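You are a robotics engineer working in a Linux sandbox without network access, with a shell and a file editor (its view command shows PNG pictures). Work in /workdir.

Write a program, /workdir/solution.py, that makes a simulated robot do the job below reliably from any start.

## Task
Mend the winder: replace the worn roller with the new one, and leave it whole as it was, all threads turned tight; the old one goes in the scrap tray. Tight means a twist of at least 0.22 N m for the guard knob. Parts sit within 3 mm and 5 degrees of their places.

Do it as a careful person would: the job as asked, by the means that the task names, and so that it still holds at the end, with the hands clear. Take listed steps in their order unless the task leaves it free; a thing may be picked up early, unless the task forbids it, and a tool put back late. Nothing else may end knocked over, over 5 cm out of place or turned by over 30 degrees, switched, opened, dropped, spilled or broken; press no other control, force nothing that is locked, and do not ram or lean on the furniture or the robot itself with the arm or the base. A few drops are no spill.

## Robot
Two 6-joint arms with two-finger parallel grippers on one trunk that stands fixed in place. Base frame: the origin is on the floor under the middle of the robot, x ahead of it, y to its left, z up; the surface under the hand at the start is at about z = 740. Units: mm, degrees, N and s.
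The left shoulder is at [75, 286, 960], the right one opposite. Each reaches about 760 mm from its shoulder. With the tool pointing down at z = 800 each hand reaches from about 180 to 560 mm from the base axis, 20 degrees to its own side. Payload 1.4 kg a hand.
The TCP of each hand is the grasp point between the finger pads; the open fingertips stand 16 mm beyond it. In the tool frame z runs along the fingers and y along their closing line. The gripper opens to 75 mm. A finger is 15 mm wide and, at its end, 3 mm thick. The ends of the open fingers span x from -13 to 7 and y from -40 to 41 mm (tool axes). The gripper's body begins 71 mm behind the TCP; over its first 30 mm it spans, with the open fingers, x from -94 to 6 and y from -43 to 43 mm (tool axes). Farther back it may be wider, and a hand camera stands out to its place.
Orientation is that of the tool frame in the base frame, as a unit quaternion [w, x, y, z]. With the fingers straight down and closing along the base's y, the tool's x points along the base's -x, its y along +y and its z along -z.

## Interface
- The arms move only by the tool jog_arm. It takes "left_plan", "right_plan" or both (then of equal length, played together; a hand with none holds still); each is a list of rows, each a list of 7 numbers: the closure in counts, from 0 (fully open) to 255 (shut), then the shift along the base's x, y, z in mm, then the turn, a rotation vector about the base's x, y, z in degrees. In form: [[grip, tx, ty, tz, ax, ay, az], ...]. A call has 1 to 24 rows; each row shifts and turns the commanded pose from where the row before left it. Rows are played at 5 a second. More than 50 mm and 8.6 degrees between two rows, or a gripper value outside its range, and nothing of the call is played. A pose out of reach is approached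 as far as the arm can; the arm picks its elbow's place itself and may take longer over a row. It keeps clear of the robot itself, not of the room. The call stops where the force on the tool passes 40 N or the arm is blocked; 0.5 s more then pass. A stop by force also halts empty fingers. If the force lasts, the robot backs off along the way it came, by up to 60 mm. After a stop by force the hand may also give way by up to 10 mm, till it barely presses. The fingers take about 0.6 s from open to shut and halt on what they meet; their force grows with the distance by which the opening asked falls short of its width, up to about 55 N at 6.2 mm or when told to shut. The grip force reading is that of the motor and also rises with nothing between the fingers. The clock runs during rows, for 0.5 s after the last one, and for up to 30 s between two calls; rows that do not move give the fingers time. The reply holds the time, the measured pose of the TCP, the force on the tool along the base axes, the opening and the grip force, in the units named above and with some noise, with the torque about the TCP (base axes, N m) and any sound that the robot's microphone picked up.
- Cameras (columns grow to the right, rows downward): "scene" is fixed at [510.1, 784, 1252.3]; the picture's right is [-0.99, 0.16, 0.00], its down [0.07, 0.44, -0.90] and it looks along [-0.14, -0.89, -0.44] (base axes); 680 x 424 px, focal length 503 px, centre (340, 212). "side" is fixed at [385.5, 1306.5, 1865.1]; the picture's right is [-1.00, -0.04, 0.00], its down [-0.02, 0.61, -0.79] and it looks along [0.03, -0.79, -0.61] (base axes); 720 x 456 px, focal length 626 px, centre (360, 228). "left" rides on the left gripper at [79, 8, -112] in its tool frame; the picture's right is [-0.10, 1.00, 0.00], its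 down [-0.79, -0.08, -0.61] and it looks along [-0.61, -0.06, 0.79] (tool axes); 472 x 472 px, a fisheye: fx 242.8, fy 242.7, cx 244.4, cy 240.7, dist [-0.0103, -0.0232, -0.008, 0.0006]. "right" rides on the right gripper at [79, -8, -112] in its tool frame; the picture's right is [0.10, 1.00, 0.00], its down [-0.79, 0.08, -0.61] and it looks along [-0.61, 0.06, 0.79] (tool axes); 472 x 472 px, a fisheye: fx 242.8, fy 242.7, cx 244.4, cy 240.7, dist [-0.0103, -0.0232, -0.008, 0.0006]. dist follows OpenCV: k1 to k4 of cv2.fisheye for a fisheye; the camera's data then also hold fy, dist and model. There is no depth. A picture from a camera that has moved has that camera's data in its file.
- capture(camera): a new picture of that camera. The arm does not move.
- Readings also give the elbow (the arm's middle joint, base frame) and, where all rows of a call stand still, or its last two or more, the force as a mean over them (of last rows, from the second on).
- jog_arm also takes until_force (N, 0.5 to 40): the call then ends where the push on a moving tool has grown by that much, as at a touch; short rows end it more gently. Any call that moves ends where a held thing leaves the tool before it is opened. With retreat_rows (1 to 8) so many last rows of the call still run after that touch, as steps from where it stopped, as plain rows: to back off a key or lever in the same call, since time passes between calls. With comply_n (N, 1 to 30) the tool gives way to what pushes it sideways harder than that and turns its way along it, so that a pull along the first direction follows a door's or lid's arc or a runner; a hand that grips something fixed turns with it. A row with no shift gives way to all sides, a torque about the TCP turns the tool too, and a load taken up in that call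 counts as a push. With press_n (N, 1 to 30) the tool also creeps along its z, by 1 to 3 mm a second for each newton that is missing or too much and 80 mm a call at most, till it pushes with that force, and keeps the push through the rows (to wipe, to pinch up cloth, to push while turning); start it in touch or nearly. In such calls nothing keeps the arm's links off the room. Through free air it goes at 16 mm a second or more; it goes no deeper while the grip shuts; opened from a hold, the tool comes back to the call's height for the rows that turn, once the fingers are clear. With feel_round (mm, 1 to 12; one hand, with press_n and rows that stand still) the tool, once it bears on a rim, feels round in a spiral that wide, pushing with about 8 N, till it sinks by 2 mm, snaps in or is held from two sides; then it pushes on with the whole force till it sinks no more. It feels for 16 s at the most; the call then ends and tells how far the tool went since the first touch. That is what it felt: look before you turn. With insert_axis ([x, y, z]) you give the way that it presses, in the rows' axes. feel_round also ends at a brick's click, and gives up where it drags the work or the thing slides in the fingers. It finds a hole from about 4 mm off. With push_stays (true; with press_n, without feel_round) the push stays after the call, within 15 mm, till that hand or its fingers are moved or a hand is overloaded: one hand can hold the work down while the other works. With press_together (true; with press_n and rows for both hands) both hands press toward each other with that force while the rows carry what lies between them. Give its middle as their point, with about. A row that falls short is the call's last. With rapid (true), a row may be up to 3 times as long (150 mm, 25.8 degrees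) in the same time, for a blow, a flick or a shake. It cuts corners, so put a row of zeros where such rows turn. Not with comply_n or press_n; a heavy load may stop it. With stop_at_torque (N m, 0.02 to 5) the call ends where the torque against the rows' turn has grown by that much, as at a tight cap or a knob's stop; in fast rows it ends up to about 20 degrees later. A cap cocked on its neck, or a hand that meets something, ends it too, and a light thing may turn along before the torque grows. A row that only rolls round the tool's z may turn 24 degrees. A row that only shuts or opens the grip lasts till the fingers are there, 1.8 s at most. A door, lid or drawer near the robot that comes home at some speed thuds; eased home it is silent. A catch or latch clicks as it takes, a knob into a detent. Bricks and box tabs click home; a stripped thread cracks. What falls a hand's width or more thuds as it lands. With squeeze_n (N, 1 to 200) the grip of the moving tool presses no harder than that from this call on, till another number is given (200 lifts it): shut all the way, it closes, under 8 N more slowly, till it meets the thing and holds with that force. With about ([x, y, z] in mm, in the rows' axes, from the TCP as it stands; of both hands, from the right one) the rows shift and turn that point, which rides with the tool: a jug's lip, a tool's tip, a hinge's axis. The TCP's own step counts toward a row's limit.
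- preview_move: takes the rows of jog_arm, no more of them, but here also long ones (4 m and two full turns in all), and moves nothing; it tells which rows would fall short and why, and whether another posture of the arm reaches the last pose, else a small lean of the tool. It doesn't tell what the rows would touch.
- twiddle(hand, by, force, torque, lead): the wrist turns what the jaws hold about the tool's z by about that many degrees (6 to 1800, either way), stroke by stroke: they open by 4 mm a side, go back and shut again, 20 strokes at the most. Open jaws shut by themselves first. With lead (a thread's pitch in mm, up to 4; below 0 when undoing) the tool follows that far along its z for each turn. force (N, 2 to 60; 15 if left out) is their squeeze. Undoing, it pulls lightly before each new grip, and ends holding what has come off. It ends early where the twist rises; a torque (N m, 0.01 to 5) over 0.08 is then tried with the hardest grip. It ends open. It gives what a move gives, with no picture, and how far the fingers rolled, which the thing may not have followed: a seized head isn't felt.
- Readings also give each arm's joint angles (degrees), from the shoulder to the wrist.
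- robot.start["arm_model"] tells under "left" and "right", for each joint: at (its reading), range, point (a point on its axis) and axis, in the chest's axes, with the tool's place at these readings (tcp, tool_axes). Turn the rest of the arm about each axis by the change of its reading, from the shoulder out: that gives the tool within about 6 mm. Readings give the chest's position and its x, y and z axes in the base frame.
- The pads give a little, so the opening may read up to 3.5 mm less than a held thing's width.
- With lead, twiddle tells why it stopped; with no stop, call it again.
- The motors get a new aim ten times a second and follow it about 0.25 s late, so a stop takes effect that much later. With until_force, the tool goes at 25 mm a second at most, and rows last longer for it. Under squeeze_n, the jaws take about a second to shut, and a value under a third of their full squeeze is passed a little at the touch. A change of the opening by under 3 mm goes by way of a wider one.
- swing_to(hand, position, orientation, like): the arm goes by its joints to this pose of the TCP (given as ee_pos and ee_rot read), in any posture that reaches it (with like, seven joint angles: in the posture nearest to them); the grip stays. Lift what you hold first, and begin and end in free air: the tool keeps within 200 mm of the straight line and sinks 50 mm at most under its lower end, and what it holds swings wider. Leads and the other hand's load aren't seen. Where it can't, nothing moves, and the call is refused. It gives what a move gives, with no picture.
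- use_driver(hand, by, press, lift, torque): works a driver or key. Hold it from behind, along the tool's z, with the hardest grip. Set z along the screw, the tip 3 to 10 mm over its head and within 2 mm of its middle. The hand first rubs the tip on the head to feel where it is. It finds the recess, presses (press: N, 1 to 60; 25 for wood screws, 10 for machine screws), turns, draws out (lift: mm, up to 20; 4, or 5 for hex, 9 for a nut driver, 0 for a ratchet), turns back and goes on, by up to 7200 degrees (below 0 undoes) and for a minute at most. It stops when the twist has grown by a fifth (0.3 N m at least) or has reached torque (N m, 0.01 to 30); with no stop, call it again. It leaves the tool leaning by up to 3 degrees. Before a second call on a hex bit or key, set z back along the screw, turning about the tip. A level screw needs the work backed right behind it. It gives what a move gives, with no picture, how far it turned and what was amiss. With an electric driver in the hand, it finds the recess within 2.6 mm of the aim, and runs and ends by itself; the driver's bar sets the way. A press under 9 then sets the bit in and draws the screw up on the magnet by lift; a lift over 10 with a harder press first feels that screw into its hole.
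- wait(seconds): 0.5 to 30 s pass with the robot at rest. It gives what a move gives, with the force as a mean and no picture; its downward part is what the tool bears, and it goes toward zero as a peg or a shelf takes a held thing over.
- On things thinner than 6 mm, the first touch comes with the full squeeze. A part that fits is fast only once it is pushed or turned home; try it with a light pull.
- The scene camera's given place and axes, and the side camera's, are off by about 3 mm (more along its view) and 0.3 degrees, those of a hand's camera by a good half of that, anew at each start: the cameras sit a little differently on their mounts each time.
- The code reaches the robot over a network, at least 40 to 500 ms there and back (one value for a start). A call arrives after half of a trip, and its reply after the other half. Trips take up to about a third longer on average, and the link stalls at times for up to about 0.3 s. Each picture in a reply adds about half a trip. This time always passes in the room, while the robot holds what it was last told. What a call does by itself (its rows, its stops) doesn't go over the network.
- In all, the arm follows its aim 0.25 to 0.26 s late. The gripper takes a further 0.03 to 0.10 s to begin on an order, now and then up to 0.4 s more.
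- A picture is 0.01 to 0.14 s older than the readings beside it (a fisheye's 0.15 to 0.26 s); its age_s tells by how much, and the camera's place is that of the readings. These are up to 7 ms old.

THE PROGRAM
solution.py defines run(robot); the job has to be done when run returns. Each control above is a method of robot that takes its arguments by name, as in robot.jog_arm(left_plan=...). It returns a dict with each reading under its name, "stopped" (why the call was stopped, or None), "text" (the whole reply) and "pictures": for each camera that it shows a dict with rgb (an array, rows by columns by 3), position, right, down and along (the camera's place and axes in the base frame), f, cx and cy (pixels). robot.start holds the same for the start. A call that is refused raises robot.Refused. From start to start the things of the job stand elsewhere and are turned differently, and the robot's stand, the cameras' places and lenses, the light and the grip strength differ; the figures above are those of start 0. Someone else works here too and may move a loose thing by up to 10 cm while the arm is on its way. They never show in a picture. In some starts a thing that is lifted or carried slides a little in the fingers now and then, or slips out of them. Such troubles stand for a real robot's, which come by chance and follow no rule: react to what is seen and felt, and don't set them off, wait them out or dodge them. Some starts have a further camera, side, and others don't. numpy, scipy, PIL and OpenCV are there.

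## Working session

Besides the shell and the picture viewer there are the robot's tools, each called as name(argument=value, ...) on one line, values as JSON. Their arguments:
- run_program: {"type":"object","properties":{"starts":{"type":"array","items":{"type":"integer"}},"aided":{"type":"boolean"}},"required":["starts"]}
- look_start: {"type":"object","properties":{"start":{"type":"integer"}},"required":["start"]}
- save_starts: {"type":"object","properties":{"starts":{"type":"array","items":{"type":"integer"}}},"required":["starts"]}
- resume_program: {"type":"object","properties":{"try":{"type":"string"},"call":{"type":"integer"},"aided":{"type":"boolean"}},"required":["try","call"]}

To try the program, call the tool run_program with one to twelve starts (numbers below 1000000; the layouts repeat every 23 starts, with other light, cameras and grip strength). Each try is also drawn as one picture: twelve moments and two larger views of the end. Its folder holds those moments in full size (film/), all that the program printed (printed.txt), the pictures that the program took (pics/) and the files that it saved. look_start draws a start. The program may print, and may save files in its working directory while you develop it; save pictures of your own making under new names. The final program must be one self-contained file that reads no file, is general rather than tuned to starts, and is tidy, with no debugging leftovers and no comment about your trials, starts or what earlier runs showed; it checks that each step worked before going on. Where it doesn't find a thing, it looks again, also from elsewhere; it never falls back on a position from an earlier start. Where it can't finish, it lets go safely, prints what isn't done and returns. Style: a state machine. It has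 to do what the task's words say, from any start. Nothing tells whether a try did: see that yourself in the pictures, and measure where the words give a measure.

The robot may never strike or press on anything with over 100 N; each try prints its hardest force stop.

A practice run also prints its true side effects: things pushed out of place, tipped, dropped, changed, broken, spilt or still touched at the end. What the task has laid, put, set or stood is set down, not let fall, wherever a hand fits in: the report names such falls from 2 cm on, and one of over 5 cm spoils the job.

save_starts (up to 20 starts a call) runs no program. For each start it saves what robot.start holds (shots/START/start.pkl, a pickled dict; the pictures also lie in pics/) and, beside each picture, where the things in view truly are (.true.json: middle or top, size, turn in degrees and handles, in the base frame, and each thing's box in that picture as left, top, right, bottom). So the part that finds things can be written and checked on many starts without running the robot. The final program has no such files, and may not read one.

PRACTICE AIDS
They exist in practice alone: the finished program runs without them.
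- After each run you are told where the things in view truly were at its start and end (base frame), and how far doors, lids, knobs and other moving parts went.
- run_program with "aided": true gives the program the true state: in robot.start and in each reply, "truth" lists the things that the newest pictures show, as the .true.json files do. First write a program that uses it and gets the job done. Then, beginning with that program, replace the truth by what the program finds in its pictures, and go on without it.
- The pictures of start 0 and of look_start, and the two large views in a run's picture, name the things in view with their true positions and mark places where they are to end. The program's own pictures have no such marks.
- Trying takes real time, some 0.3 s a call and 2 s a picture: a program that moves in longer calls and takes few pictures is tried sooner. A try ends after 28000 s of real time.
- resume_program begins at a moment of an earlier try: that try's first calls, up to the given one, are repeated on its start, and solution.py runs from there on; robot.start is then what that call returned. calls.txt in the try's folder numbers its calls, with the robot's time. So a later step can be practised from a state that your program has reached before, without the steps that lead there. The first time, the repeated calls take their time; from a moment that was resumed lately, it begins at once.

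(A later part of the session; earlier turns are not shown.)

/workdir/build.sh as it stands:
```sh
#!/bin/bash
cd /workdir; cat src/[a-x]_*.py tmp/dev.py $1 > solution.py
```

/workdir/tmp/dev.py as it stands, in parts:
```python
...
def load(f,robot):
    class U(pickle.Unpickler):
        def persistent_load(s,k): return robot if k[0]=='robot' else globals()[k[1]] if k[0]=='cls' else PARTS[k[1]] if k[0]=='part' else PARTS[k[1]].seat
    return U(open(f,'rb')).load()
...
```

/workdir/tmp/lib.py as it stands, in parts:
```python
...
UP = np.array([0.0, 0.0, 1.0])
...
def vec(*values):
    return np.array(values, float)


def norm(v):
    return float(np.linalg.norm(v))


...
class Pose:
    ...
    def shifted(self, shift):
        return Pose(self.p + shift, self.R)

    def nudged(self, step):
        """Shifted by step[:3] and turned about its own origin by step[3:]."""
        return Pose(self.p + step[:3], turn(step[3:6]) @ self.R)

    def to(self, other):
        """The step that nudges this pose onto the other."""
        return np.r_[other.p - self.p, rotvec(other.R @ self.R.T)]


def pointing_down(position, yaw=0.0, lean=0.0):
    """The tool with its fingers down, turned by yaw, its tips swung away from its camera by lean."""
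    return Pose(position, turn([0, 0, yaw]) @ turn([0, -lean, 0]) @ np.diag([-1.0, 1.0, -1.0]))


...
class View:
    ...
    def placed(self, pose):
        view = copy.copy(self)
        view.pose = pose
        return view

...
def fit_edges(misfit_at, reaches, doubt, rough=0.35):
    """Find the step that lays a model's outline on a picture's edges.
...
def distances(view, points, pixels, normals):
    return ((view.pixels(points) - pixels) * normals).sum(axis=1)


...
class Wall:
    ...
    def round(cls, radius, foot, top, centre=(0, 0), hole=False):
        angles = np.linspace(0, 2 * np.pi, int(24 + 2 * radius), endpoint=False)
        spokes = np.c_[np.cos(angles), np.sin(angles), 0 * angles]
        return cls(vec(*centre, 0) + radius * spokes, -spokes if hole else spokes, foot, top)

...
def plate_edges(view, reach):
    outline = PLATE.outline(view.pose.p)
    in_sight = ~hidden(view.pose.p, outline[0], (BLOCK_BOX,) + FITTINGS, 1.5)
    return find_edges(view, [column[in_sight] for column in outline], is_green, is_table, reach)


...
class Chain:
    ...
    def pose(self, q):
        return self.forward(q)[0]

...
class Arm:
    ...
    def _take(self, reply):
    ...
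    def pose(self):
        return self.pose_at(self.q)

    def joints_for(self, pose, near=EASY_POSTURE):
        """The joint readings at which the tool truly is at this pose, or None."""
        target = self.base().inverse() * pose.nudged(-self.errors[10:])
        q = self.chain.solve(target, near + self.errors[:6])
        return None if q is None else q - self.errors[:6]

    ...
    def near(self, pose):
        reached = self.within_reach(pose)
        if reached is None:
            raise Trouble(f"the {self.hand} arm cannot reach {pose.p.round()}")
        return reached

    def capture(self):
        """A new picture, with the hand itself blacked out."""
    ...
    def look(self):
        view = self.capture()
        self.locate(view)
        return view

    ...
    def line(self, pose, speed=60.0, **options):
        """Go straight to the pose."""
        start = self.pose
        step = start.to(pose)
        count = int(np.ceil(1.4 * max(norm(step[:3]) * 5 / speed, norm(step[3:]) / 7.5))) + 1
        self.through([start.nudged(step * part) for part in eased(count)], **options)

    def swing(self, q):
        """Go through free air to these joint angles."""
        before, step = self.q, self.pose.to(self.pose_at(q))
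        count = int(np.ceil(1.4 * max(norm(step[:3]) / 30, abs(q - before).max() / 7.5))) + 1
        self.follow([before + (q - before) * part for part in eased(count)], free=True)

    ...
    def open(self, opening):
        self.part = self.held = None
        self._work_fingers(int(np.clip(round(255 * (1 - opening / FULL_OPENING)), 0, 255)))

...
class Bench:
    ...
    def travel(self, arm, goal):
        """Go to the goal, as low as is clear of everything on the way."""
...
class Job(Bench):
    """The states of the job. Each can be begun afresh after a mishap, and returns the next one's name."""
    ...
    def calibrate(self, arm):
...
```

View /workdir/tmp/o.png

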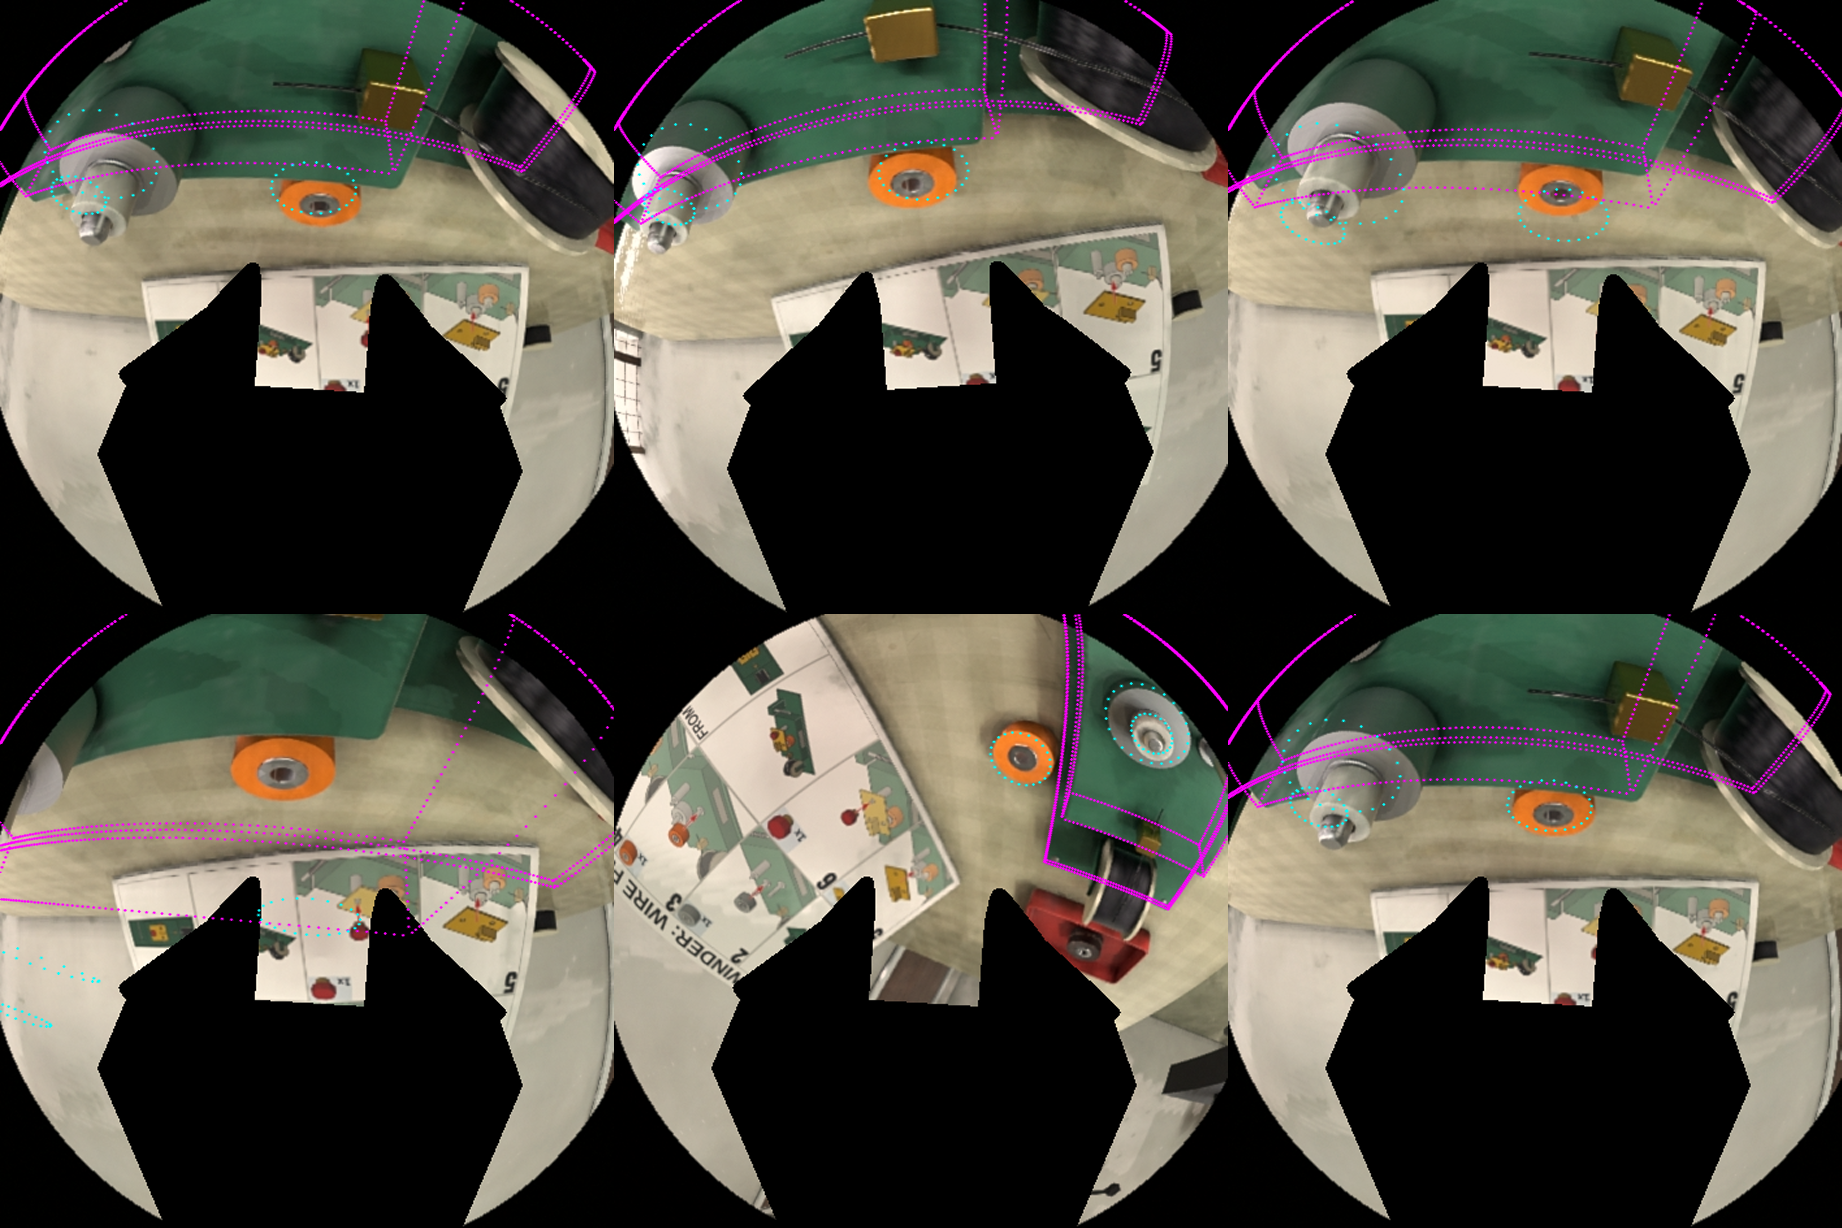

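```bash
cd /workdir/tmp && cat > s4b.py <<'E'
from lg import *
run='024_start4'
C=pickle.load(open(f'/workdir/runs/{run}/calls.pkl','rb'))
P={p['call']:p for p in pickle.load(open(f'/workdir/runs/{run}/plays.pkl','rb'))}
for n,st,name,k,r in C:
    if 192<n<250:
        h='left' if ('left_plan' in k or k.get('hand')=='left') else 'right'
        p=P.get(n)
        print(n,name,h[0],len(k.get(h+'_plan',[])),np.array(r[h+'_ee_pos']),'F',np.array(r[h+'_ft_force']),'el',np.array(r[h+'_elbow']).round(),p and p['who'],p and (p['path'][-1]-p['q']).round(1))
E
python3 s4b.py
```

```text
193 jog_arm l 18 [307.6 372.7 962.2] F [ 0.1 -1.3 -0.6] el [  60.  299. 1224.] ['follow', 'swing', 'travel'] [ 0.   0.1 -0.2 -0.3  0.3 -0. ]
194 jog_arm r 2 [ 269.  -370.1  962.8] F [-0.4  0.1 -0.3] el [  62. -298. 1224.] None None
195 jog_arm r 24 [584.2 -42.  804.8] F [-5.9 -4.1  0.6] el [ 293. -168. 1048.] None None
196 jog_arm r 3 [590.2 -36.7 810.1] F [ 1.3  1.  -0.9] el [ 295. -170. 1047.] ['follow', 'swing', 'travel'] [ 0.1 -0.2  2.1  0.   0.  -0.2]
198 jog_arm r 24 [ 284.2 -373.5  961.4] F [3.6 0.3 0.1] el [  74. -304. 1226.] None None
199 jog_arm r 4 [ 270.2 -373.   960.3] F [ 1.2  0.3 -0.1] el [  62. -301. 1224.] ['follow', 'swing', 'travel'] [-0.1  0.1 -0.3  0.2 -0.2 -0. ]
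200 jog_arm l 2 [308.1 372.7 962.5] F [ 0.5 -0.3  0.5] el [  60.  299. 1224.] None None
201 jog_arm l 24 [589.  -13.5 834.7] F [-6.6  4.8 -0.3] el [ 275.  158. 1073.] None None
202 jog_arm l 4 [590.1 -27.7 831. ] F [ 4.7 -4.2  0.1] el [ 277.  153. 1064.] ['follow', 'swing', 'travel'] [ 0.  -0.6  0.6 -0.2  0.1  0.1]
203 jog_arm l 8 [593.4 -30.2 831.9] F [-3.6  2.3 -0.2] el [ 289.  143. 1025.] ['follow', 'swing', 'travel'] [ 0.   1.6 -0.8  0.9  0.1 -0.1]
205 jog_arm l 24 [323.8 373.1 966. ] F [ 2.6 -0.1  0.4] el [  70.  305. 1225.] None None
206 jog_arm l 4 [307.8 374.5 964.5] F [-0.1  0.4  0.5] el [  61.  300. 1224.] ['follow', 'swing', 'travel'] [-0.   0.4  0.  -0.5 -0.1  0.2]
207 jog_arm r 2 [ 270.7 -372.9  960.7] F [-0.3  0.3 -0.9] el [  62. -301. 1224.] None None
208 jog_arm r 24 [601.  -55.3 821.6] F [2.6 1.3 0.3] el [ 302. -175. 1044.] None None
209 swing_to r 0 [600.2 -56.  817.5] F [4.4 3.2 0.6] el [ 302. -176. 1039.] None None
210 jog_arm r 2 [598.  -57.  814.1] F [4.3 2.7 0.6] el [ 302. -176. 1039.] None None
211 jog_arm r 13 [599.4 -55.7 853.7] F [-2.4 -2.  -1.3] el [ 286. -185. 1078.] ['follow', 'through', 'line'] [-0.   0.1 -1.8  2.   0.2 -0.1]
212 jog_arm r 6 [597.8 -58.8 852.8] F [-2.1 -0.3 -1.5] el [ 290. -184. 1078.] ['follow', 'through', 'line'] [ 0.1 -0.1 -1.5  1.1 -0.2 -0.2]
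213 jog_arm r 6 [598.2 -54.8 860.3] F [-0.1 -0.5  0.3] el [ 288. -185. 1077.] ['follow', 'through', 'line'] [-0.2  0.1 -0.3  0.4  0.2  0.2]
214 jog_arm r 2 [597.9 -55.  859.8] F [-0.2 -0.4 -0.2] el [ 288. -184. 1078.] None None
215 jog_arm r 7 [591.7 -46.9 794.8] F [5.2 2.4 0.4] el [ 302. -168. 1028.] ['follow', 'swing', 'travel'] [-0.1 -2.4  3.9 -2.3 -0.1 -0.1]
217 jog_arm r 9 [599.9 -45.1 902.7] F [-5.8 -3.2 -0.7] el [ 272. -201. 1114.] ['follow', 'swing', 'travel'] [-0.   2.4 -3.8  3.1 -0.1 -0.3]
219 jog_arm r 19 [594.2 -47.4 878.7] F [ 4.4  2.1 -1.1] el [ 303. -179. 1051.] ['follow', 'swing', 'travel'] [-0.1 -0.9 -1.9  0.2  0.3 -0.3]
221 jog_arm r 18 [ 376.9 -171.9  908.1] F [-3.  -0.4 -1.3] el [ 173. -255. 1202.] None None
222 swing_to r 0 [ 369.7 -175.2  901.6] F [-2.6 -1.3 -1.2] el [ 171. -252. 1203.] None None
223 jog_arm r 2 [ 370.4 -175.   901.7] F [-2.4  0.2 -0.7] el [ 171. -255. 1205.] None None
224 jog_arm r 6 [ 369.2 -175.4  908.8] F [ 1.6  1.3 -0.1] el [ 170. -258. 1205.] ['follow', 'through', 'line'] [-0.   0.  -0.7  0.6  0.  -0. ]
225 jog_arm r 2 [ 369.2 -175.4  908.9] F [0.9 1.3 0.5] el [ 173. -256. 1206.] None None
226 jog_arm r 17 [588.3 -51.  783.4] F [ 7.   3.6 -1.6] el [ 303. -172. 1028.] ['follow', 'swing', 'travel'] [ 0.1 -2.   0.8 -0.6  0.1 -0.2]
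228 jog_arm r 10 [599.7 -45.9 893.2] F [-2.3 -1.4 -1.3] el [ 279. -200. 1108.] ['follow', 'swing', 'travel'] [-0.1  0.8 -2.3  2.  -0.2 -0.1]
230 jog_arm r 2 [599.7 -45.8 893.6] F [-3.8 -1.1 -1.8] el [ 279. -200. 1108.] None None
231 jog_arm r 9 [591.8 -41.2 773.4] F [ 4.   1.6 -1.9] el [ 311. -171. 1003.] ['follow', 'swing', 'travel'] [ 0.  -4.   3.3 -2.9  0.1  0. ]
233 jog_arm r 8 [602.9 -35.1 822.4] F [-7.  -3.2  0.7] el [ 291. -180. 1067.] ['follow', 'swing', 'travel'] [-0.   2.3 -1.1  2.8 -0.  -0. ]
234 jog_arm r 8 [609.6 -33.2 897.4] F [4.2 2.  0.1] el [ 295. -190. 1069.] ['follow', 'swing', 'travel'] [ 0.1 -0.6  1.3 -0.5  0.3  0.5]
236 jog_arm r 2 [608.9 -33.7 895.7] F [3.7 2.3 0.3] el [ 295. -190. 1069.] None None
237 jog_arm r 10 [585.6 -39.  802. ] F [-6.4 -4.5  0.1] el [ 291. -169. 1058.] ['follow', 'swing', 'travel'] [-0.1  1.9 -2.   2.6 -0.9 -0.3]
239 jog_arm r 9 [590.4 -36.7 908.3] F [-1.9  0.5 -0.4] el [ 285. -193. 1095.] ['follow', 'swing', 'travel'] [0.  0.7 0.2 1.2 0.  0. ]
241 jog_arm r 2 [590.3 -36.8 908.1] F [-1.4 -0.5 -0.4] el [ 283. -192. 1096.] None None
242 jog_arm r 9 [596.8 -36.6 808.3] F [ 2.   2.  -0.8] el [ 298. -170. 1050.] ['follow', 'swing', 'travel'] [ 0.  -0.7  0.6 -0.5  0.6  0.3]
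243 jog_arm r 5 [601.9 -35.3 810. ] F [ 1.4  0.6 -0.2] el [ 297. -172. 1054.] ['follow', 'swing', 'travel'] [-0.   1.   0.5 -0.1 -0.1 -0. ]
245 jog_arm r 11 [591.7 -38.2 748.2] F [ 1.2  0.5 -0.5] el [ 308. -163.  979.] ['follow', 'through', 'line'] [-0.  -1.9  1.5 -1.2  0.2  0. ]
247 jog_arm r 2 [597.5 -34.7 760.2] F [ 0.9  0.4 -1.8] el [ 306. -162.  980.] None None
248 jog_arm r 10 [620.7 -24.7 831.6] F [-4.3 -3.5  3.6] el [ 291. -170. 1065.] ['follow', 'through', 'line'] [ 0.1  3.5 -0.5  4.6 -0.3  0.2]
249 jog_arm r 2 [603.6 -34.  805.1] F [-5.3 -3.8  0.8] el [ 294. -170. 1056.] None None
```

View /workdir/runs/024_start4/film/10_525s.png

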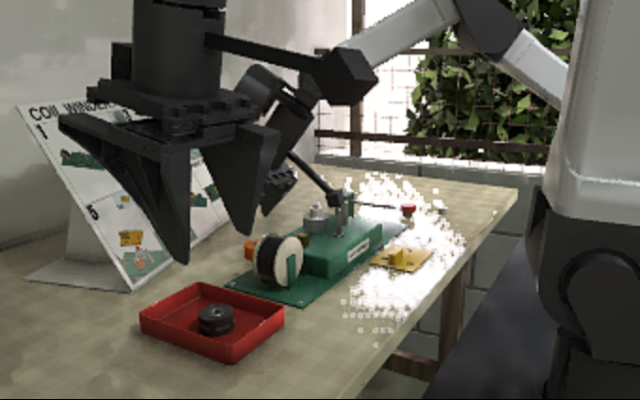

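```bash
cd /workdir/tmp && cat > s4c.py <<'E'
from lg import *
import glob
rows=[]
for d in sorted(glob.glob('/workdir/runs/024_*')):
    for p in pickle.load(open(d+'/plays.pkl','rb')):
        if p['who'][1]=='swing': rows.append((d[-2:],p['q'][2],abs(p['path'][-1]-p['q']).max(),norm(p['pose']-p['want']),p['q'][1]))
A=np.array([r[1:] for r in rows])
for lo in range(10,120,10):
    m=(A[:,0]>=lo)&(A[:,0]<lo+10)
    if m.any(): print(lo,m.sum(),np.median(A[m,1]).round(2),A[m,1].max().round(2),np.median(A[m,2]).round(1),A[m,2].max().round(1),{r[0] for r,k in zip(rows,m) if k} if lo<60 else '')
s=pickle.load(open('/workdir/shots/0/start.pkl','rb'))
print(s['arm_model']['right'])
C=pickle.load(open(f'/workdir/runs/024_start4/calls.pkl','rb'))
for n,st,name,k,r in C:
    if 240<n<252: print(n,r['t'],r['right_joint angles'],r['right_ee_pos'])
for n,st,name,k,r in C:
    if n in(245,248): print(np.array(k['right_plan']).round(1)); print(r['text'])
E
python3 s4c.py
```

```text
10 1 9.47 9.47 18.4 18.4 {'t4'}
20 11 2.65 3.98 13.4 29.2 {'14', 't4'}
30 11 1.12 2.53 6.1 17.7 {'14', 't4', '11'}
40 40 0.93 3.8 2.4 26.7 {'t7', 't1', '14', 't4', '11'}
50 36 0.54 1.04 2.4 6.1 {'t6', 't7', 't1', '14', 't4', '11'}
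60 33 0.59 1.31 3.2 8.8 
70 58 0.54 1.34 3.1 6.2 
80 76 0.51 1.37 2.5 6.0 
90 69 0.44 1.09 2.3 7.5 
100 69 0.42 1.55 2.3 6.7 
110 52 0.39 1.15 2.3 5.9 
{'at': [28.0, 10.06, 0.0, 89.38, 80.33, 89.1, 27.18], 'range': [[-148.0, 173.0], [-88.0, 118.0], [0.0, 0.0], [2.0, 175.0], [-88.0, 88.0], [2.0, 178.0], [-118.0, 118.0]], 'point': [[60.0, -300.0, -40.9], [77.6, -290.6, 0.0], [77.6, -290.6, 0.0], [118.4, -268.9, 259.9], [340.4, -150.8, 278.9], [375.6, -132.2, 205.1], [340.6, -150.2, 169.6]], 'axis': [[0.0, 0.0, 1.0], [-0.4695, 0.8829, 0.0], [0.0, 0.0, 0.0], [-0.4695, 0.8829, 0.0], [-0.4695, 0.8829, 0.0], [-0.8829, -0.4695, -0.004], [-0.0039, 0.0158, -0.9999]], 'slides': [False, False, False, False, False, False, False], 'tcp': [296.1, -148.7, 38.8], 'tool_axes': [[-0.9999, -0.0143, 0.0037], [-0.0143, 0.9998, 0.0159], [-0.0039, 0.0158, -0.9999]]}
241 522.2 [25.8, 59.6, 0.0, 35.1, 52.9, 94.3, 24.1] [590.3, -36.8, 908.1]
242 524.9 [29.0, 70.1, 0.0, 36.3, 45.3, 105.9, 22.5] [596.8, -36.6, 808.3]
243 526.7 [29.0, 69.0, 0.0, 38.8, 42.1, 106.6, 22.8] [601.9, -35.3, 810.0]
245 531.1 [29.1, 86.0, 0.0, 16.6, 54.4, 106.1, 22.9] [591.7, -38.2, 748.2]
247 532.6 [29.1, 85.5, 0.0, 15.3, 54.3, 106.1, 22.9] [597.5, -34.7, 760.2]
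248 535.3 [29.0, 66.9, 0.0, 40.5, 36.0, 106.6, 22.6] [620.7, -24.7, 831.6]
249 537.5 [29.1, 68.6, 0.0, 41.2, 39.3, 106.7, 22.6] [603.6, -34.0, 805.1]
250 539.3 [29.0, 68.3, 0.0, 40.1, 40.1, 106.8, 22.6] [605.6, -33.8, 812.5]
251 541.0 [29.2, 68.4, 0.0, 39.9, 42.6, 106.5, 23.2] [596.2, -35.2, 808.9]
[[50.  -0.7  1.6 -1.1  0.2  0.4 -0. ]
 [50.  -1.4 -0.2 -6.2 -0.2  0.7  0. ]
 [50.  -1.6  1.9 -5.9  0.2  0.8  0.1]
 [50.  -1.2  0.4 -7.6 -0.2  0.8 -0.1]
 [50.  -1.1 -0.1 -8.5 -0.4  0.8 -0. ]
 [50.  -1.  -0.3 -8.5 -0.4  0.8  0. ]
 [50.  -0.8 -0.5 -7.6 -0.4  0.7  0. ]
 [50.  -0.5 -0.8 -5.7 -0.4  0.6  0.2]
 [50.   0.6 -2.2 -2.7 -0.6  0.1 -0.1]
 [50.   0.   0.   0.  -0.   0.  -0. ]
 [50.   7.2  1.3 16.2  0.4 -1.9 -0.1]]
t: 531.1
left_ee_pos: [307.9, 374.4, 964.5]
left_ee_rot: [0.11, 0.001, 0.994, -0.015]
left_ft_force: [-0.1, -0.3, 0.5]
left_moment: [0.02, 0.0, 0.0]
left_finger_gap: 60.4
left_grip_force: 0.0
left_joint angles: [-17.3, -4.4, 0.0, 111.4, 61.4, 84.7, -16.8]
left_elbow: [60.8, 300.3, 1224.2]
right_ee_pos: [591.7, -38.2, 748.2]
right_ee_rot: [0.238, -0.025, 0.97, -0.036]
right_ft_force: [1.2, 0.5, -0.5]
right_moment: [-0.03, 0.04, 0.0]
right_finger_gap: 60.4
right_grip_force: 0.0
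right_joint angles: [29.1, 86.0, 0.0, 16.6, 54.4, 106.1, 22.9]
right_elbow: [308.1, -162.8, 978.8]
right joints allow a turn about the tool's z of: [90.0, 0.0]
chest position: [0.1, 0.0, 959.9]
chest axes: [[1.0, 0.0, 0.0], [0.0, 1.0, 0.0], [0.0, 0.0, 1.0]]
stops so far: 2
[[ 50.    5.4   4.   13.7   0.7  -1.6   0.2]
 [ 50.    0.7   0.3   5.6   0.2  -0.6  -0. ]
 [ 50.   -0.3  -0.8   4.5  -0.2  -0.7   0. ]
 [ 50.   -0.4  -0.3   5.6   0.2  -0.7   0.1]
 [ 50.   -0.4  -0.    6.    0.3  -0.7   0. ]
 [ 50.   -0.2  -0.3   5.6   0.3  -0.7  -0. ]
 [ 50.   -0.1  -0.1   4.2   0.4  -0.4  -0. ]
 [ 50.   -0.2   0.5   2.    0.6  -0.1   0. ]
 [ 50.    0.    0.    0.    0.    0.    0. ]
 [ 50.   -4.4  -1.8 -16.8  -0.5   1.9   0. ]]
t: 535.3
left_ee_pos: [307.9, 374.4, 964.5]
left_ee_rot: [0.11, 0.001, 0.994, -0.015]
left_ft_force: [0.1, -0.4, -0.6]
left_moment: [-0.01, -0.03, 0.01]
left_finger_gap: 60.4
left_grip_force: 0.1
left_joint angles: [-17.3, -4.4, 0.0, 111.4, 61.4, 84.7, -16.8]
left_elbow: [60.8, 300.3, 1224.2]
right_ee_pos: [620.7, -24.7, 831.6]
right_ee_rot: [0.339, -0.007, 0.941, 0.012]
right_ft_force: [-4.3, -3.5, 3.6]
right_moment: [-0.14, 0.11, 0.02]
right_finger_gap: 60.4
right_grip_force: 0.1
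right_joint angles: [29.0, 66.9, 0.0, 40.5, 36.0, 106.6, 22.6]
right_elbow: [291.3, -169.6, 1064.8]
right joints allow a turn about the tool's z of: [90.0, -140.0]
chest position: [0.1, 0.0, 959.9]
chest axes: [[1.0, 0.0, 0.0], [0.0, 1.0, 0.0], [0.0, 0.0, 1.0]]
stops so far: 2
```

```bash
cd /workdir && cat > tmp/e8.py <<'E'

def MAIN(R):
    r=R.r
    def show(tag,a): print(tag,a['t'],a['right_joint angles'],a['right_ee_pos'],a['right_ft_force'])
    show('start',r.start)
    for i in range(3):
        a=r.capture(camera='right'); show('cap',a); print(a['pictures']['right']['position'])
    for i in range(14):
        show('wait',r.wait(seconds=0.5))
    a=r.capture(camera='right'); show('cap',a)
    a=r.capture(camera='scene'); show('cap',a)
E
./build.sh tmp/e8.py; grep -n "^ *24[3-7] " runs/024_start4/calls.txt | cut -c1-200; ls runs/024_start4/pics | sed -n 1,5p
```

```text
243:243 526.7 s jog_arm
244:244 526.9 s capture
245:245 531.1 s jog_arm
246:246 531.3 s capture
247:247 532.6 s jog_arm
000_left.json
000_left.png
000_right.json
000_right.png
000_scene.json
```

resume_program(try="024_start4", call=245)

```text
start 4: the program ran to its end; ended at 532 s after 1 calls; force stops 0; side effects: none; picture: runs/025_start4/film.png
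truly, at the start (base frame, mm): roller middle [583.0, -31.0, 752.0], turned 155.0 degrees; idler wheel middle [508.0, -100.0, 795.0], turned -90.0 degrees; spacer collar middle [463.0, -100.0, 814.0], turned -90.0 degrees; spacer collar middle [508.0, -100.0, 814.0], turned -90.0 degrees; roller guard middle [485.0, -122.0, 833.0], turned -90.0 degrees; guard knob middle [485.0, -155.0, 838.0], turned -90.0 degrees; worn roller middle [463.0, -100.0, 795.0], turned -90.0 degrees; scrap tray top [485.0, 190.0, 744.0], turned 0.0 degrees; scrap tray middle [485.0, 190.0, 754.0], turned 0.0 degrees
truly, at the end (base frame, mm): roller middle [583.0, -31.0, 752.0], turned 155.0 degrees; idler wheel middle [508.0, -100.0, 795.0], turned -90.0 degrees; spacer collar middle [387.0, -427.0, 747.0], turned -90.0 degrees; spacer collar middle [508.0, -100.0, 814.0], turned -90.0 degrees; roller guard middle [367.0, -147.0, 752.0], turned -90.0 degrees; guard knob middle [444.0, -371.0, 753.0], turned -105.0 degrees; worn roller middle [478.0, 191.0, 756.0], turned -89.0 degrees; scrap tray top [485.0, 190.0, 744.0], turned 0.0 degrees; leaflet middle [802.0, -2.0, 873.0], turned -74.0 degrees; scrap tray middle [485.0, 190.0, 754.0], turned 0.0 degrees
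------------------------------------------------------------------------------------------------------------------------------------------------------------------------------------------------------------------------------------------------------------------------------------------------------------------------------------------------------------------------------------------------------------------------------------------------------------------------------------------------------------------------------------------------------------------------------------------------------------------------------------------------------------------------------------------------------------------------------------------------------------------------------------------------------------------------------------------------------------------------------------------------------------------------------------------------------------------------------------------------------------------------------------------------------------------------------------------------------------------------------------------------------------------------------------------------------------------------------------------------------------------------------------------------------------------------------------------------------------------------------------------------------------------------------------------------------------------------------------------------------------------------------------------------------------------------------------------------------------------------------------------------------------------------------------------------------------------------------------------------------------------------------------------------------------------------------------------------------------------------------------------------------------------------------------------------------------------------------------------------------------------------------------------------------------------------------------------------------------------------------------------------------------------------------------------------------------------------------------------------------------------------------------------------------------------------------------------------------------------------------------------------------------------------------------------------------------------------------------------------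---------------------------------------------------------------------------------------------------
```

```bash
cd /workdir && grep -v '^---' runs/025_start4/printed.txt | cut -c1-400; for f in runs/024_start4/pics/246*json; do echo $f; cat $f; done
```

```text
start 531.1 [29.1, 86.0, 0.0, 16.6, 54.4, 106.1, 22.9] [591.5, -38.2, 748.4] [0.7, 0.7, -1.0]
TRACE File "solution.py", line 1646, in run | File "solution.py", line 1659, in MAIN | File "solution.py", line 1656, in show | KeyError: 't'
END call 0 t 531.1
runs/024_start4/pics/246*jsoncat: 'runs/024_start4/pics/246*json': No such file or directory
```

```bash
cd /workdir && cat > tmp/e8.py <<'E'

def MAIN(R):
    r=R.r
    def show(tag,a): print(tag,a['t'],a['right_joint angles'],a['right_ee_pos'],a['right_ft_force'])
    def cap():
        a=r.capture(camera='right'); p=a['pictures']['right']; print('cap',list(a),p['position'],p.get('age_s'))
    show('start',r.start)
    for i in range(4): cap()
    for i in range(12):
        show('wait',r.wait(seconds=0.5))
    cap()
E
./build.sh tmp/e8.py
```

```text
(no output)
```

resume_program(try="024_start4", call=245)

```text
start 4: the program ran to its end; ended at 547 s after 17 calls; force stops 0; side effects: none; picture: runs/026_start4/film.png
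truly, at the start (base frame, mm): roller middle [583.0, -31.0, 752.0], turned 155.0 degrees; idler wheel middle [508.0, -100.0, 795.0], turned -90.0 degrees; spacer collar middle [463.0, -100.0, 814.0], turned -90.0 degrees; spacer collar middle [508.0, -100.0, 814.0], turned -90.0 degrees; roller guard middle [485.0, -122.0, 833.0], turned -90.0 degrees; guard knob middle [485.0, -155.0, 838.0], turned -90.0 degrees; worn roller middle [463.0, -100.0, 795.0], turned -90.0 degrees; scrap tray top [485.0, 190.0, 744.0], turned 0.0 degrees; scrap tray middle [485.0, 190.0, 754.0], turned 0.0 degrees
truly, at the end (base frame, mm): roller middle [583.0, -31.0, 752.0], turned 155.0 degrees; idler wheel middle [508.0, -100.0, 795.0], turned -90.0 degrees; spacer collar middle [387.0, -427.0, 747.0], turned -90.0 degrees; spacer collar middle [508.0, -100.0, 814.0], turned -90.0 degrees; roller guard middle [367.0, -147.0, 752.0], turned -90.0 degrees; guard knob middle [444.0, -371.0, 753.0], turned -105.0 degrees; worn roller middle [478.0, 191.0, 756.0], turned -89.0 degrees; scrap tray top [485.0, 190.0, 744.0], turned 0.0 degrees; leaflet middle [802.0, -2.0, 873.0], turned -74.0 degrees; scrap tray middle [485.0, 190.0, 754.0], turned 0.0 degrees
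------------------------------------------------------------------------------------------------------------------------------------------------------------------------------------------------------------------------------------------------------------------------------------------------------------------------------------------------------------------------------------------------------------------------------------------------------------------------------------------------------------------------------------------------------------------------------------------------------------------------------------------------------------------------------------------------------------------------------------------------------------------------------------------------------------------------------------------------------------------------------------------------------------------------------------------------------------------------------------------------------------------------------------------------------------------------------------------------------------------------------------------------------------------------------------------------------------------------------------------------------------------------------------------------------------------------------------------------------------------------------------------------------------------------------------------------------------------------------------------------------------------------------------------------------------------------------------------------------------------------------------------------------------------------------------------------------------------------------------------------------------------------------------------------------------------------------------------------------------------------------------------------------------------------------------------------------------------------------------------------------------------------------------------------------------------------------------------------------------------------------------------------------------------------------------------------------------------------------------------------------------------------------------------------------------------------------------------------------------------------------------------------------------------------------------------------------------------------------------------------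---------------------------------------------------------------------------------------------------
```

```bash
cd /workdir && d=$(ls -d runs/* | tail -1); grep -v '^---' $d/printed.txt | cut -c1-300; ls $d/pics
```

```text
start 531.1 [29.1, 86.0, 0.0, 16.6, 54.4, 106.1, 22.9] [591.5, -38.2, 748.4] [0.7, 0.7, -1.0]
cap ['stopped', 'text', 'taken', 'pictures'] [473.8 -42.1 819.9] 0.192
cap ['stopped', 'text', 'taken', 'pictures'] [473.9 -42.  820.2] 0.179
cap ['stopped', 'text', 'taken', 'pictures'] [473.9 -42.  820.2] 0.176
cap ['stopped', 'text', 'taken', 'pictures'] [473.9 -42.  820.2] 0.2
wait 533.6 [29.1, 85.5, 0.0, 15.8, 54.3, 106.1, 22.9] [595.8, -36.0, 757.7] [1.4, -0.1, -1.5]
wait 534.8 [29.1, 85.5, 0.0, 15.8, 54.3, 106.1, 22.9] [595.8, -36.0, 757.6] [0.4, 0.3, -0.9]
wait 536.0 [29.1, 85.5, 0.0, 15.9, 54.3, 106.1, 22.9] [595.8, -36.0, 757.6] [0.9, 0.1, 0.1]
wait 537.2 [29.1, 85.5, 0.0, 15.9, 54.3, 106.1, 22.9] [595.7, -36.0, 757.6] [0.9, 0.6, -0.4]
wait 538.5 [29.1, 85.5, 0.0, 15.9, 54.3, 106.1, 22.9] [595.7, -36.0, 757.6] [0.5, 1.0, -0.5]
wait 539.6 [29.1, 85.5, 0.0, 15.9, 54.3, 106.1, 22.9] [595.7, -36.0, 757.6] [1.6, 0.3, -0.6]
wait 540.9 [29.1, 85.4, 0.0, 15.9, 54.3, 106.1, 22.9] [595.7, -36.0, 757.6] [0.0, 0.1, -0.1]
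wait 542.1 [29.1, 85.4, 0.0, 16.0, 54.3, 106.1, 22.9] [595.6, -36.0, 757.6] [1.0, 1.0, -0.9]
wait 543.3 [29.1, 85.4, 0.0, 16.0, 54.3, 106.1, 22.9] [595.6, -36.0, 757.6] [0.5, 0.5, -1.1]
wait 544.5 [29.1, 85.4, 0.0, 16.0, 54.3, 106.1, 22.9] [595.6, -36.0, 757.6] [0.4, -0.2, -0.1]
wait 545.7 [29.1, 85.4, 0.0, 16.0, 54.3, 106.1, 22.9] [595.6, -36.0, 757.6] [2.0, 0.5, -1.0]
wait 546.9 [29.1, 85.4, 0.0, 16.0, 54.3, 106.1, 22.9] [595.6, -36.0, 757.6] [0.9, 0.8, -0.8]
cap ['stopped', 'text', 'taken', 'pictures'] [472.6 -42.8 818.5] 0.2
END call 0 t 531.1
291_right.json
291_right.png
292_right.json
292_right.png
293_right.json
293_right.png
294_right.json
294_right.png
307_right.json
307_right.png
```

```bash
cd /workdir && python3 - <<'E'
import cv2,numpy as np
d='runs/026_start4/pics/'
ims=[cv2.imread(d+f'{n}_right.png') for n in (291,292,294,307)]
cv2.imwrite('tmp/o.png',np.hstack(ims))
E
```

```text
(no output)
```

View /workdir/tmp/o.png

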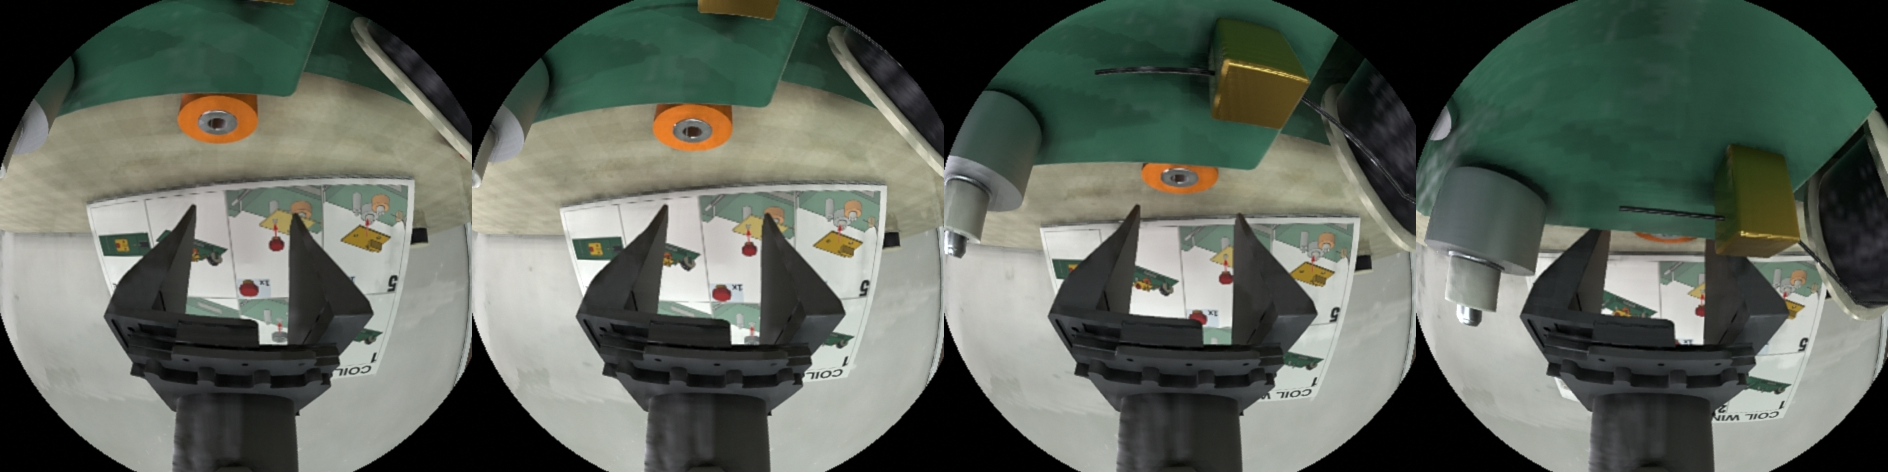

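```bash
cd /workdir && cat > tmp/e9.py <<'E'

def MAIN(R):
    job=Job(R); arm=job.right
    job.calibrate(arm)
    print('errors',arm.errors)
    def measure(tag):
        view=arm.capture(); pose=arm.pose; best=None
        for d in ([0,0,0],[15,0,25],[-15,0,-25],[30,0,50],[0,0,40]):
            p0=pose.shifted(vec(*d))
            def misfit_at(step, reach):
                edges = plate_edges(view.placed(p0.nudged(step) * arm.mount), reach)
                return lambda trial: distances(view.placed(p0.nudged(trial) * arm.mount), *edges)
            step,_,n=fit_edges(misfit_at,(22,14,8,4,2,2),np.diag(vec(20,20,20,4,4,4)**2))
            if best is None or n>best[0]: best=(n,pose.to(p0.nudged(step)))
            if n>100: break
        print('M',tag,best[0],best[1].round(1))
    job.travel(arm,pointing_down([-40,-40,200],10,10)); arm.look()
    for q3 in (60,45,35,25,16):
        best=None
        for x in np.arange(-80,120,0.5):
            q=arm.joints_for(pointing_down([x,0,170],15,15))
            if q is not None and (best is None or abs(q[2]-q3)<best[0]): best=(abs(q[2]-q3),x)
        low=pointing_down([best[1],0,170],15,15)
        high=arm.near(low.shifted(45*UP))
        arm.swing(arm.joints_for(high))
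        print('HIGH',q3,best,arm.q,arm.pose.p)
        measure('h0'); arm._take(R.wait(seconds=2)); measure('h2'); arm._take(R.wait(seconds=6)); measure('h8')
        arm.line(low)
        print('LOW',q3,arm.q,arm.pose.p)
        measure('0'); measure('0.2')
        for t in (0.5,0.5,1,4):
            arm._take(R.wait(seconds=t)); measure(f'+{t}')
E
./build.sh tmp/e9.py
```

```text
(no output)
```

run_program(starts=[4])

```text
start 4: the program ran to its end; ended at 123 s after 76 calls; force stops 0; side effects: none; picture: runs/027_start4/film.png
truly, at the start (base frame, mm): roller middle [583.0, -31.0, 752.0], turned 155.0 degrees; idler wheel middle [508.0, -100.0, 795.0], turned -90.0 degrees; spacer collar middle [463.0, -100.0, 814.0], turned -90.0 degrees; spacer collar middle [508.0, -100.0, 814.0], turned -90.0 degrees; roller guard middle [485.0, -122.0, 833.0], turned -90.0 degrees; guard knob middle [485.0, -155.0, 838.0], turned -90.0 degrees; worn roller middle [463.0, -100.0, 795.0], turned -90.0 degrees; scrap tray top [485.0, 190.0, 744.0], turned 0.0 degrees; scrap tray middle [485.0, 190.0, 754.0], turned 0.0 degrees
truly, at the end (base frame, mm): roller middle [583.0, -31.0, 752.0], turned 155.0 degrees; idler wheel middle [508.0, -100.0, 795.0], turned -90.0 degrees; spacer collar middle [463.0, -100.0, 814.0], turned -90.0 degrees; spacer collar middle [508.0, -100.0, 814.0], turned -90.0 degrees; roller guard middle [485.0, -122.0, 833.0], turned -90.0 degrees; guard knob middle [485.0, -155.0, 838.0], turned -90.0 degrees; worn roller middle [463.0, -100.0, 795.0], turned -90.0 degrees; scrap tray top [485.0, 190.0, 744.0], turned 0.0 degrees; scrap tray middle [485.0, 190.0, 754.0], turned 0.0 degrees; leaflet middle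 [802.0, -2.0, 873.0], turned -74.0 degrees
----------------------------------------------------------------------------------------------------------------------------------------------------------------------------------------------------------------------------------------------------------------------------------------------------------------------------------------------------------------------------------------------------------------------------------------------------------------------------------------------------------------------------------------------------------------------------------------------------------------------------------------------------------------------------------------------------------------------------------------------------------------------------------------------------------------------------------------------------------------------------------------------------------------------------------------------------------------------------------------------------------------------------------------------------------------------------------------------------------------------------------------------------------------------------------------------------------------------------------------------------------------------------------------------------------------------------------------------------------------------------------------------------------------------------------------------------------------------------------------------------------------------------------------------------------------------------------------------------------------------------------------------------------------------------------------------------------------------------------------------------------------------------------------------------------------------------------------------------------------------------------------------------------------------------------------------------------------------------------------------------------------------------------------------------------------------------------------------------------------------------------------------------------------------------------------------------------------------------------------------------------------------------------------------------------------------------------------------------------------------------------------------------------------------------------------------------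-----------------------------------------------------------------------------------------------------------------------------------------------
```

```bash
cd /workdir && d=$(ls -d runs/* | tail -1); grep -v '^---' $d/printed.txt | cut -c1-200
```

```text
  pic 0 call 4 r n 173 d 50.5 at [-189.2  -33.1  269.6] -1
errors [  0.01  -0.78  -0.54  -4.59   0.23  -0.07 -61.07 -33.13   3.38   0.88  -0.05  -0.37  -1.16  -0.02  -0.08   0.01]
  pic 1 call 6 r n 185 d 10.2 at [-47.8 -45.7 189.9] 10
HIGH 60 (np.float64(0.09741807441397299), np.float64(-32.0)) [25.75 39.42 58.41 71.36 92.58  8.7 ] [-34.18   0.24 212.09]
M h0 167 [-1.  -1.3 -0.5  0.3  0.2  0.5]
M h2 178 [-0.7 -1.  -0.6  0.3  0.3  0.5]
M h8 173 [-0.6 -0.9 -0.6  0.3  0.3  0.4]
LOW 60 [25.89 44.87 59.97 69.19 92.7   8.8 ] [-34.94   0.84 162.38]
M 0 140 [-1.  -0.2 -0.  -0.2  0.3  0.2]
M 0.2 145 [-1.4 -1.2 -0.   0.   0.   0.2]
M +0.5 140 [-1.5 -1.6 -0.3  0.   0.1  0.3]
M +0.5 154 [-1.7 -1.9 -0.4  0.1 -0.   0.3]
M +1 143 [-2.4 -3.6 -0.5  0.5 -0.3  0.4]
M +4 157 [-1.7 -2.1 -0.5  0.2 -0.   0.3]
HIGH 45 (np.float64(0.0010204168334908559), np.float64(-5.5)) [24.43 48.4  42.71 76.72 92.39  7.6 ] [ -1.84   2.1  213.3 ]
M h0 149 [-1.8 -1.2 -1.6  0.3  0.3  0.3]
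M h2 153 [-1.4 -2.3 -1.7  0.5  0.4  0.4]
M h8 134 [-2.3  1.7 -1.8 -0.2  0.3  0.1]
LOW 45 [24.47 52.37 46.13 74.77 92.51  7.6 ] [ -7.44  -0.3  164.47]
M 0 138 [-2.  -3.3 -0.9  0.5  0.3  0.5]
M 0.2 138 [-2.1 -2.8 -1.   0.4  0.3  0.5]
M +0.5 142 [-2.  -3.1 -1.2  0.5  0.4  0.5]
M +0.5 140 [-2.1 -1.7 -1.2  0.2  0.3  0.3]
M +1 139 [-2.7 -0.9 -1.2  0.1  0.2  0.2]
M +4 136 [-2.2 -1.  -1.   0.   0.3  0.3]
HIGH 35 (np.float64(0.261071853081674), np.float64(6.0)) [24.01 45.57 48.42 71.45 92.3   7.2 ] [  3.04   0.13 212.35]
M h0 148 [-0.2 -3.  -1.4  0.7  0.6  0.4]
M h2 146 [-0.1 -1.7 -1.4  0.5  0.7  0.4]
M h8 146 [ 0.3 -2.5 -1.4  0.6  0.8  0.4]
LOW 35 [23.94 57.83 33.91 79.76 92.49  6.9 ] [ 10.23   1.69 173.72]
M 0 135 [-6.4 -2.  -2.4  0.2 -0.1  0.1]
M 0.2 132 [-6.  -2.6 -2.5  0.3  0.   0.2]
M +0.5 142 [-7.5 -1.5 -3.9 -0.1  0.2 -0.1]
M +0.5 132 [-7.6 -2.3 -3.8  0.1  0.2  0.1]
M +1 137 [-8.5 -2.  -3.8  0.  -0.1 -0. ]
M +4 131 [-7.4 -2.7 -3.9  0.1  0.2  0.1]
HIGH 25 (np.float64(0.20511009409318248), np.float64(13.5)) [23.61 48.29 43.69 72.99 92.2   6.7 ] [ 12.45   0.1  212.16]
M h0 135 [-1.3 -1.6 -2.7  0.3  0.7  0.1]
M h2 135 [-1.8 -1.3 -2.4  0.2  0.6  0. ]
M h8 141 [-1.2 -2.5 -2.5  0.4  0.8  0.1]
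LOW 25 [23.58 67.72 20.02 88.72 92.31  6.7 ] [  6.89  -2.86 149.12]
M 0 131 [22.6 13.7 43.7  3.2 -7.9 -0.2]
M 0.2 106 [54.7 40.5 81.4 -3.6 -3.6  0.5]
M +0.5 101 [53.5 28.9 65.4 -3.3 -0.2  0.3]
M +0.5 141 [-19.9  -9.3  -1.2   1.3  -2.1   0.3]
M +1 149 [-32.6 -15.1 -13.7   0.2   0.1   0.3]
M +4 154 [-32.6 -14.9 -13.8   0.1   0.1   0.3]
   STOP 75 stopped in row 9 (right hand): the arm was blocked; the commanded pose is now the measured one
TRACE File "solution.py", line 1646, in run | File "solution.py", line 1677, in MAIN | File "solution.py", line 845, in swing | File "solution.py", line 817, in follow | File "solution.py", line 1605,
END call 76 t 123.4
```

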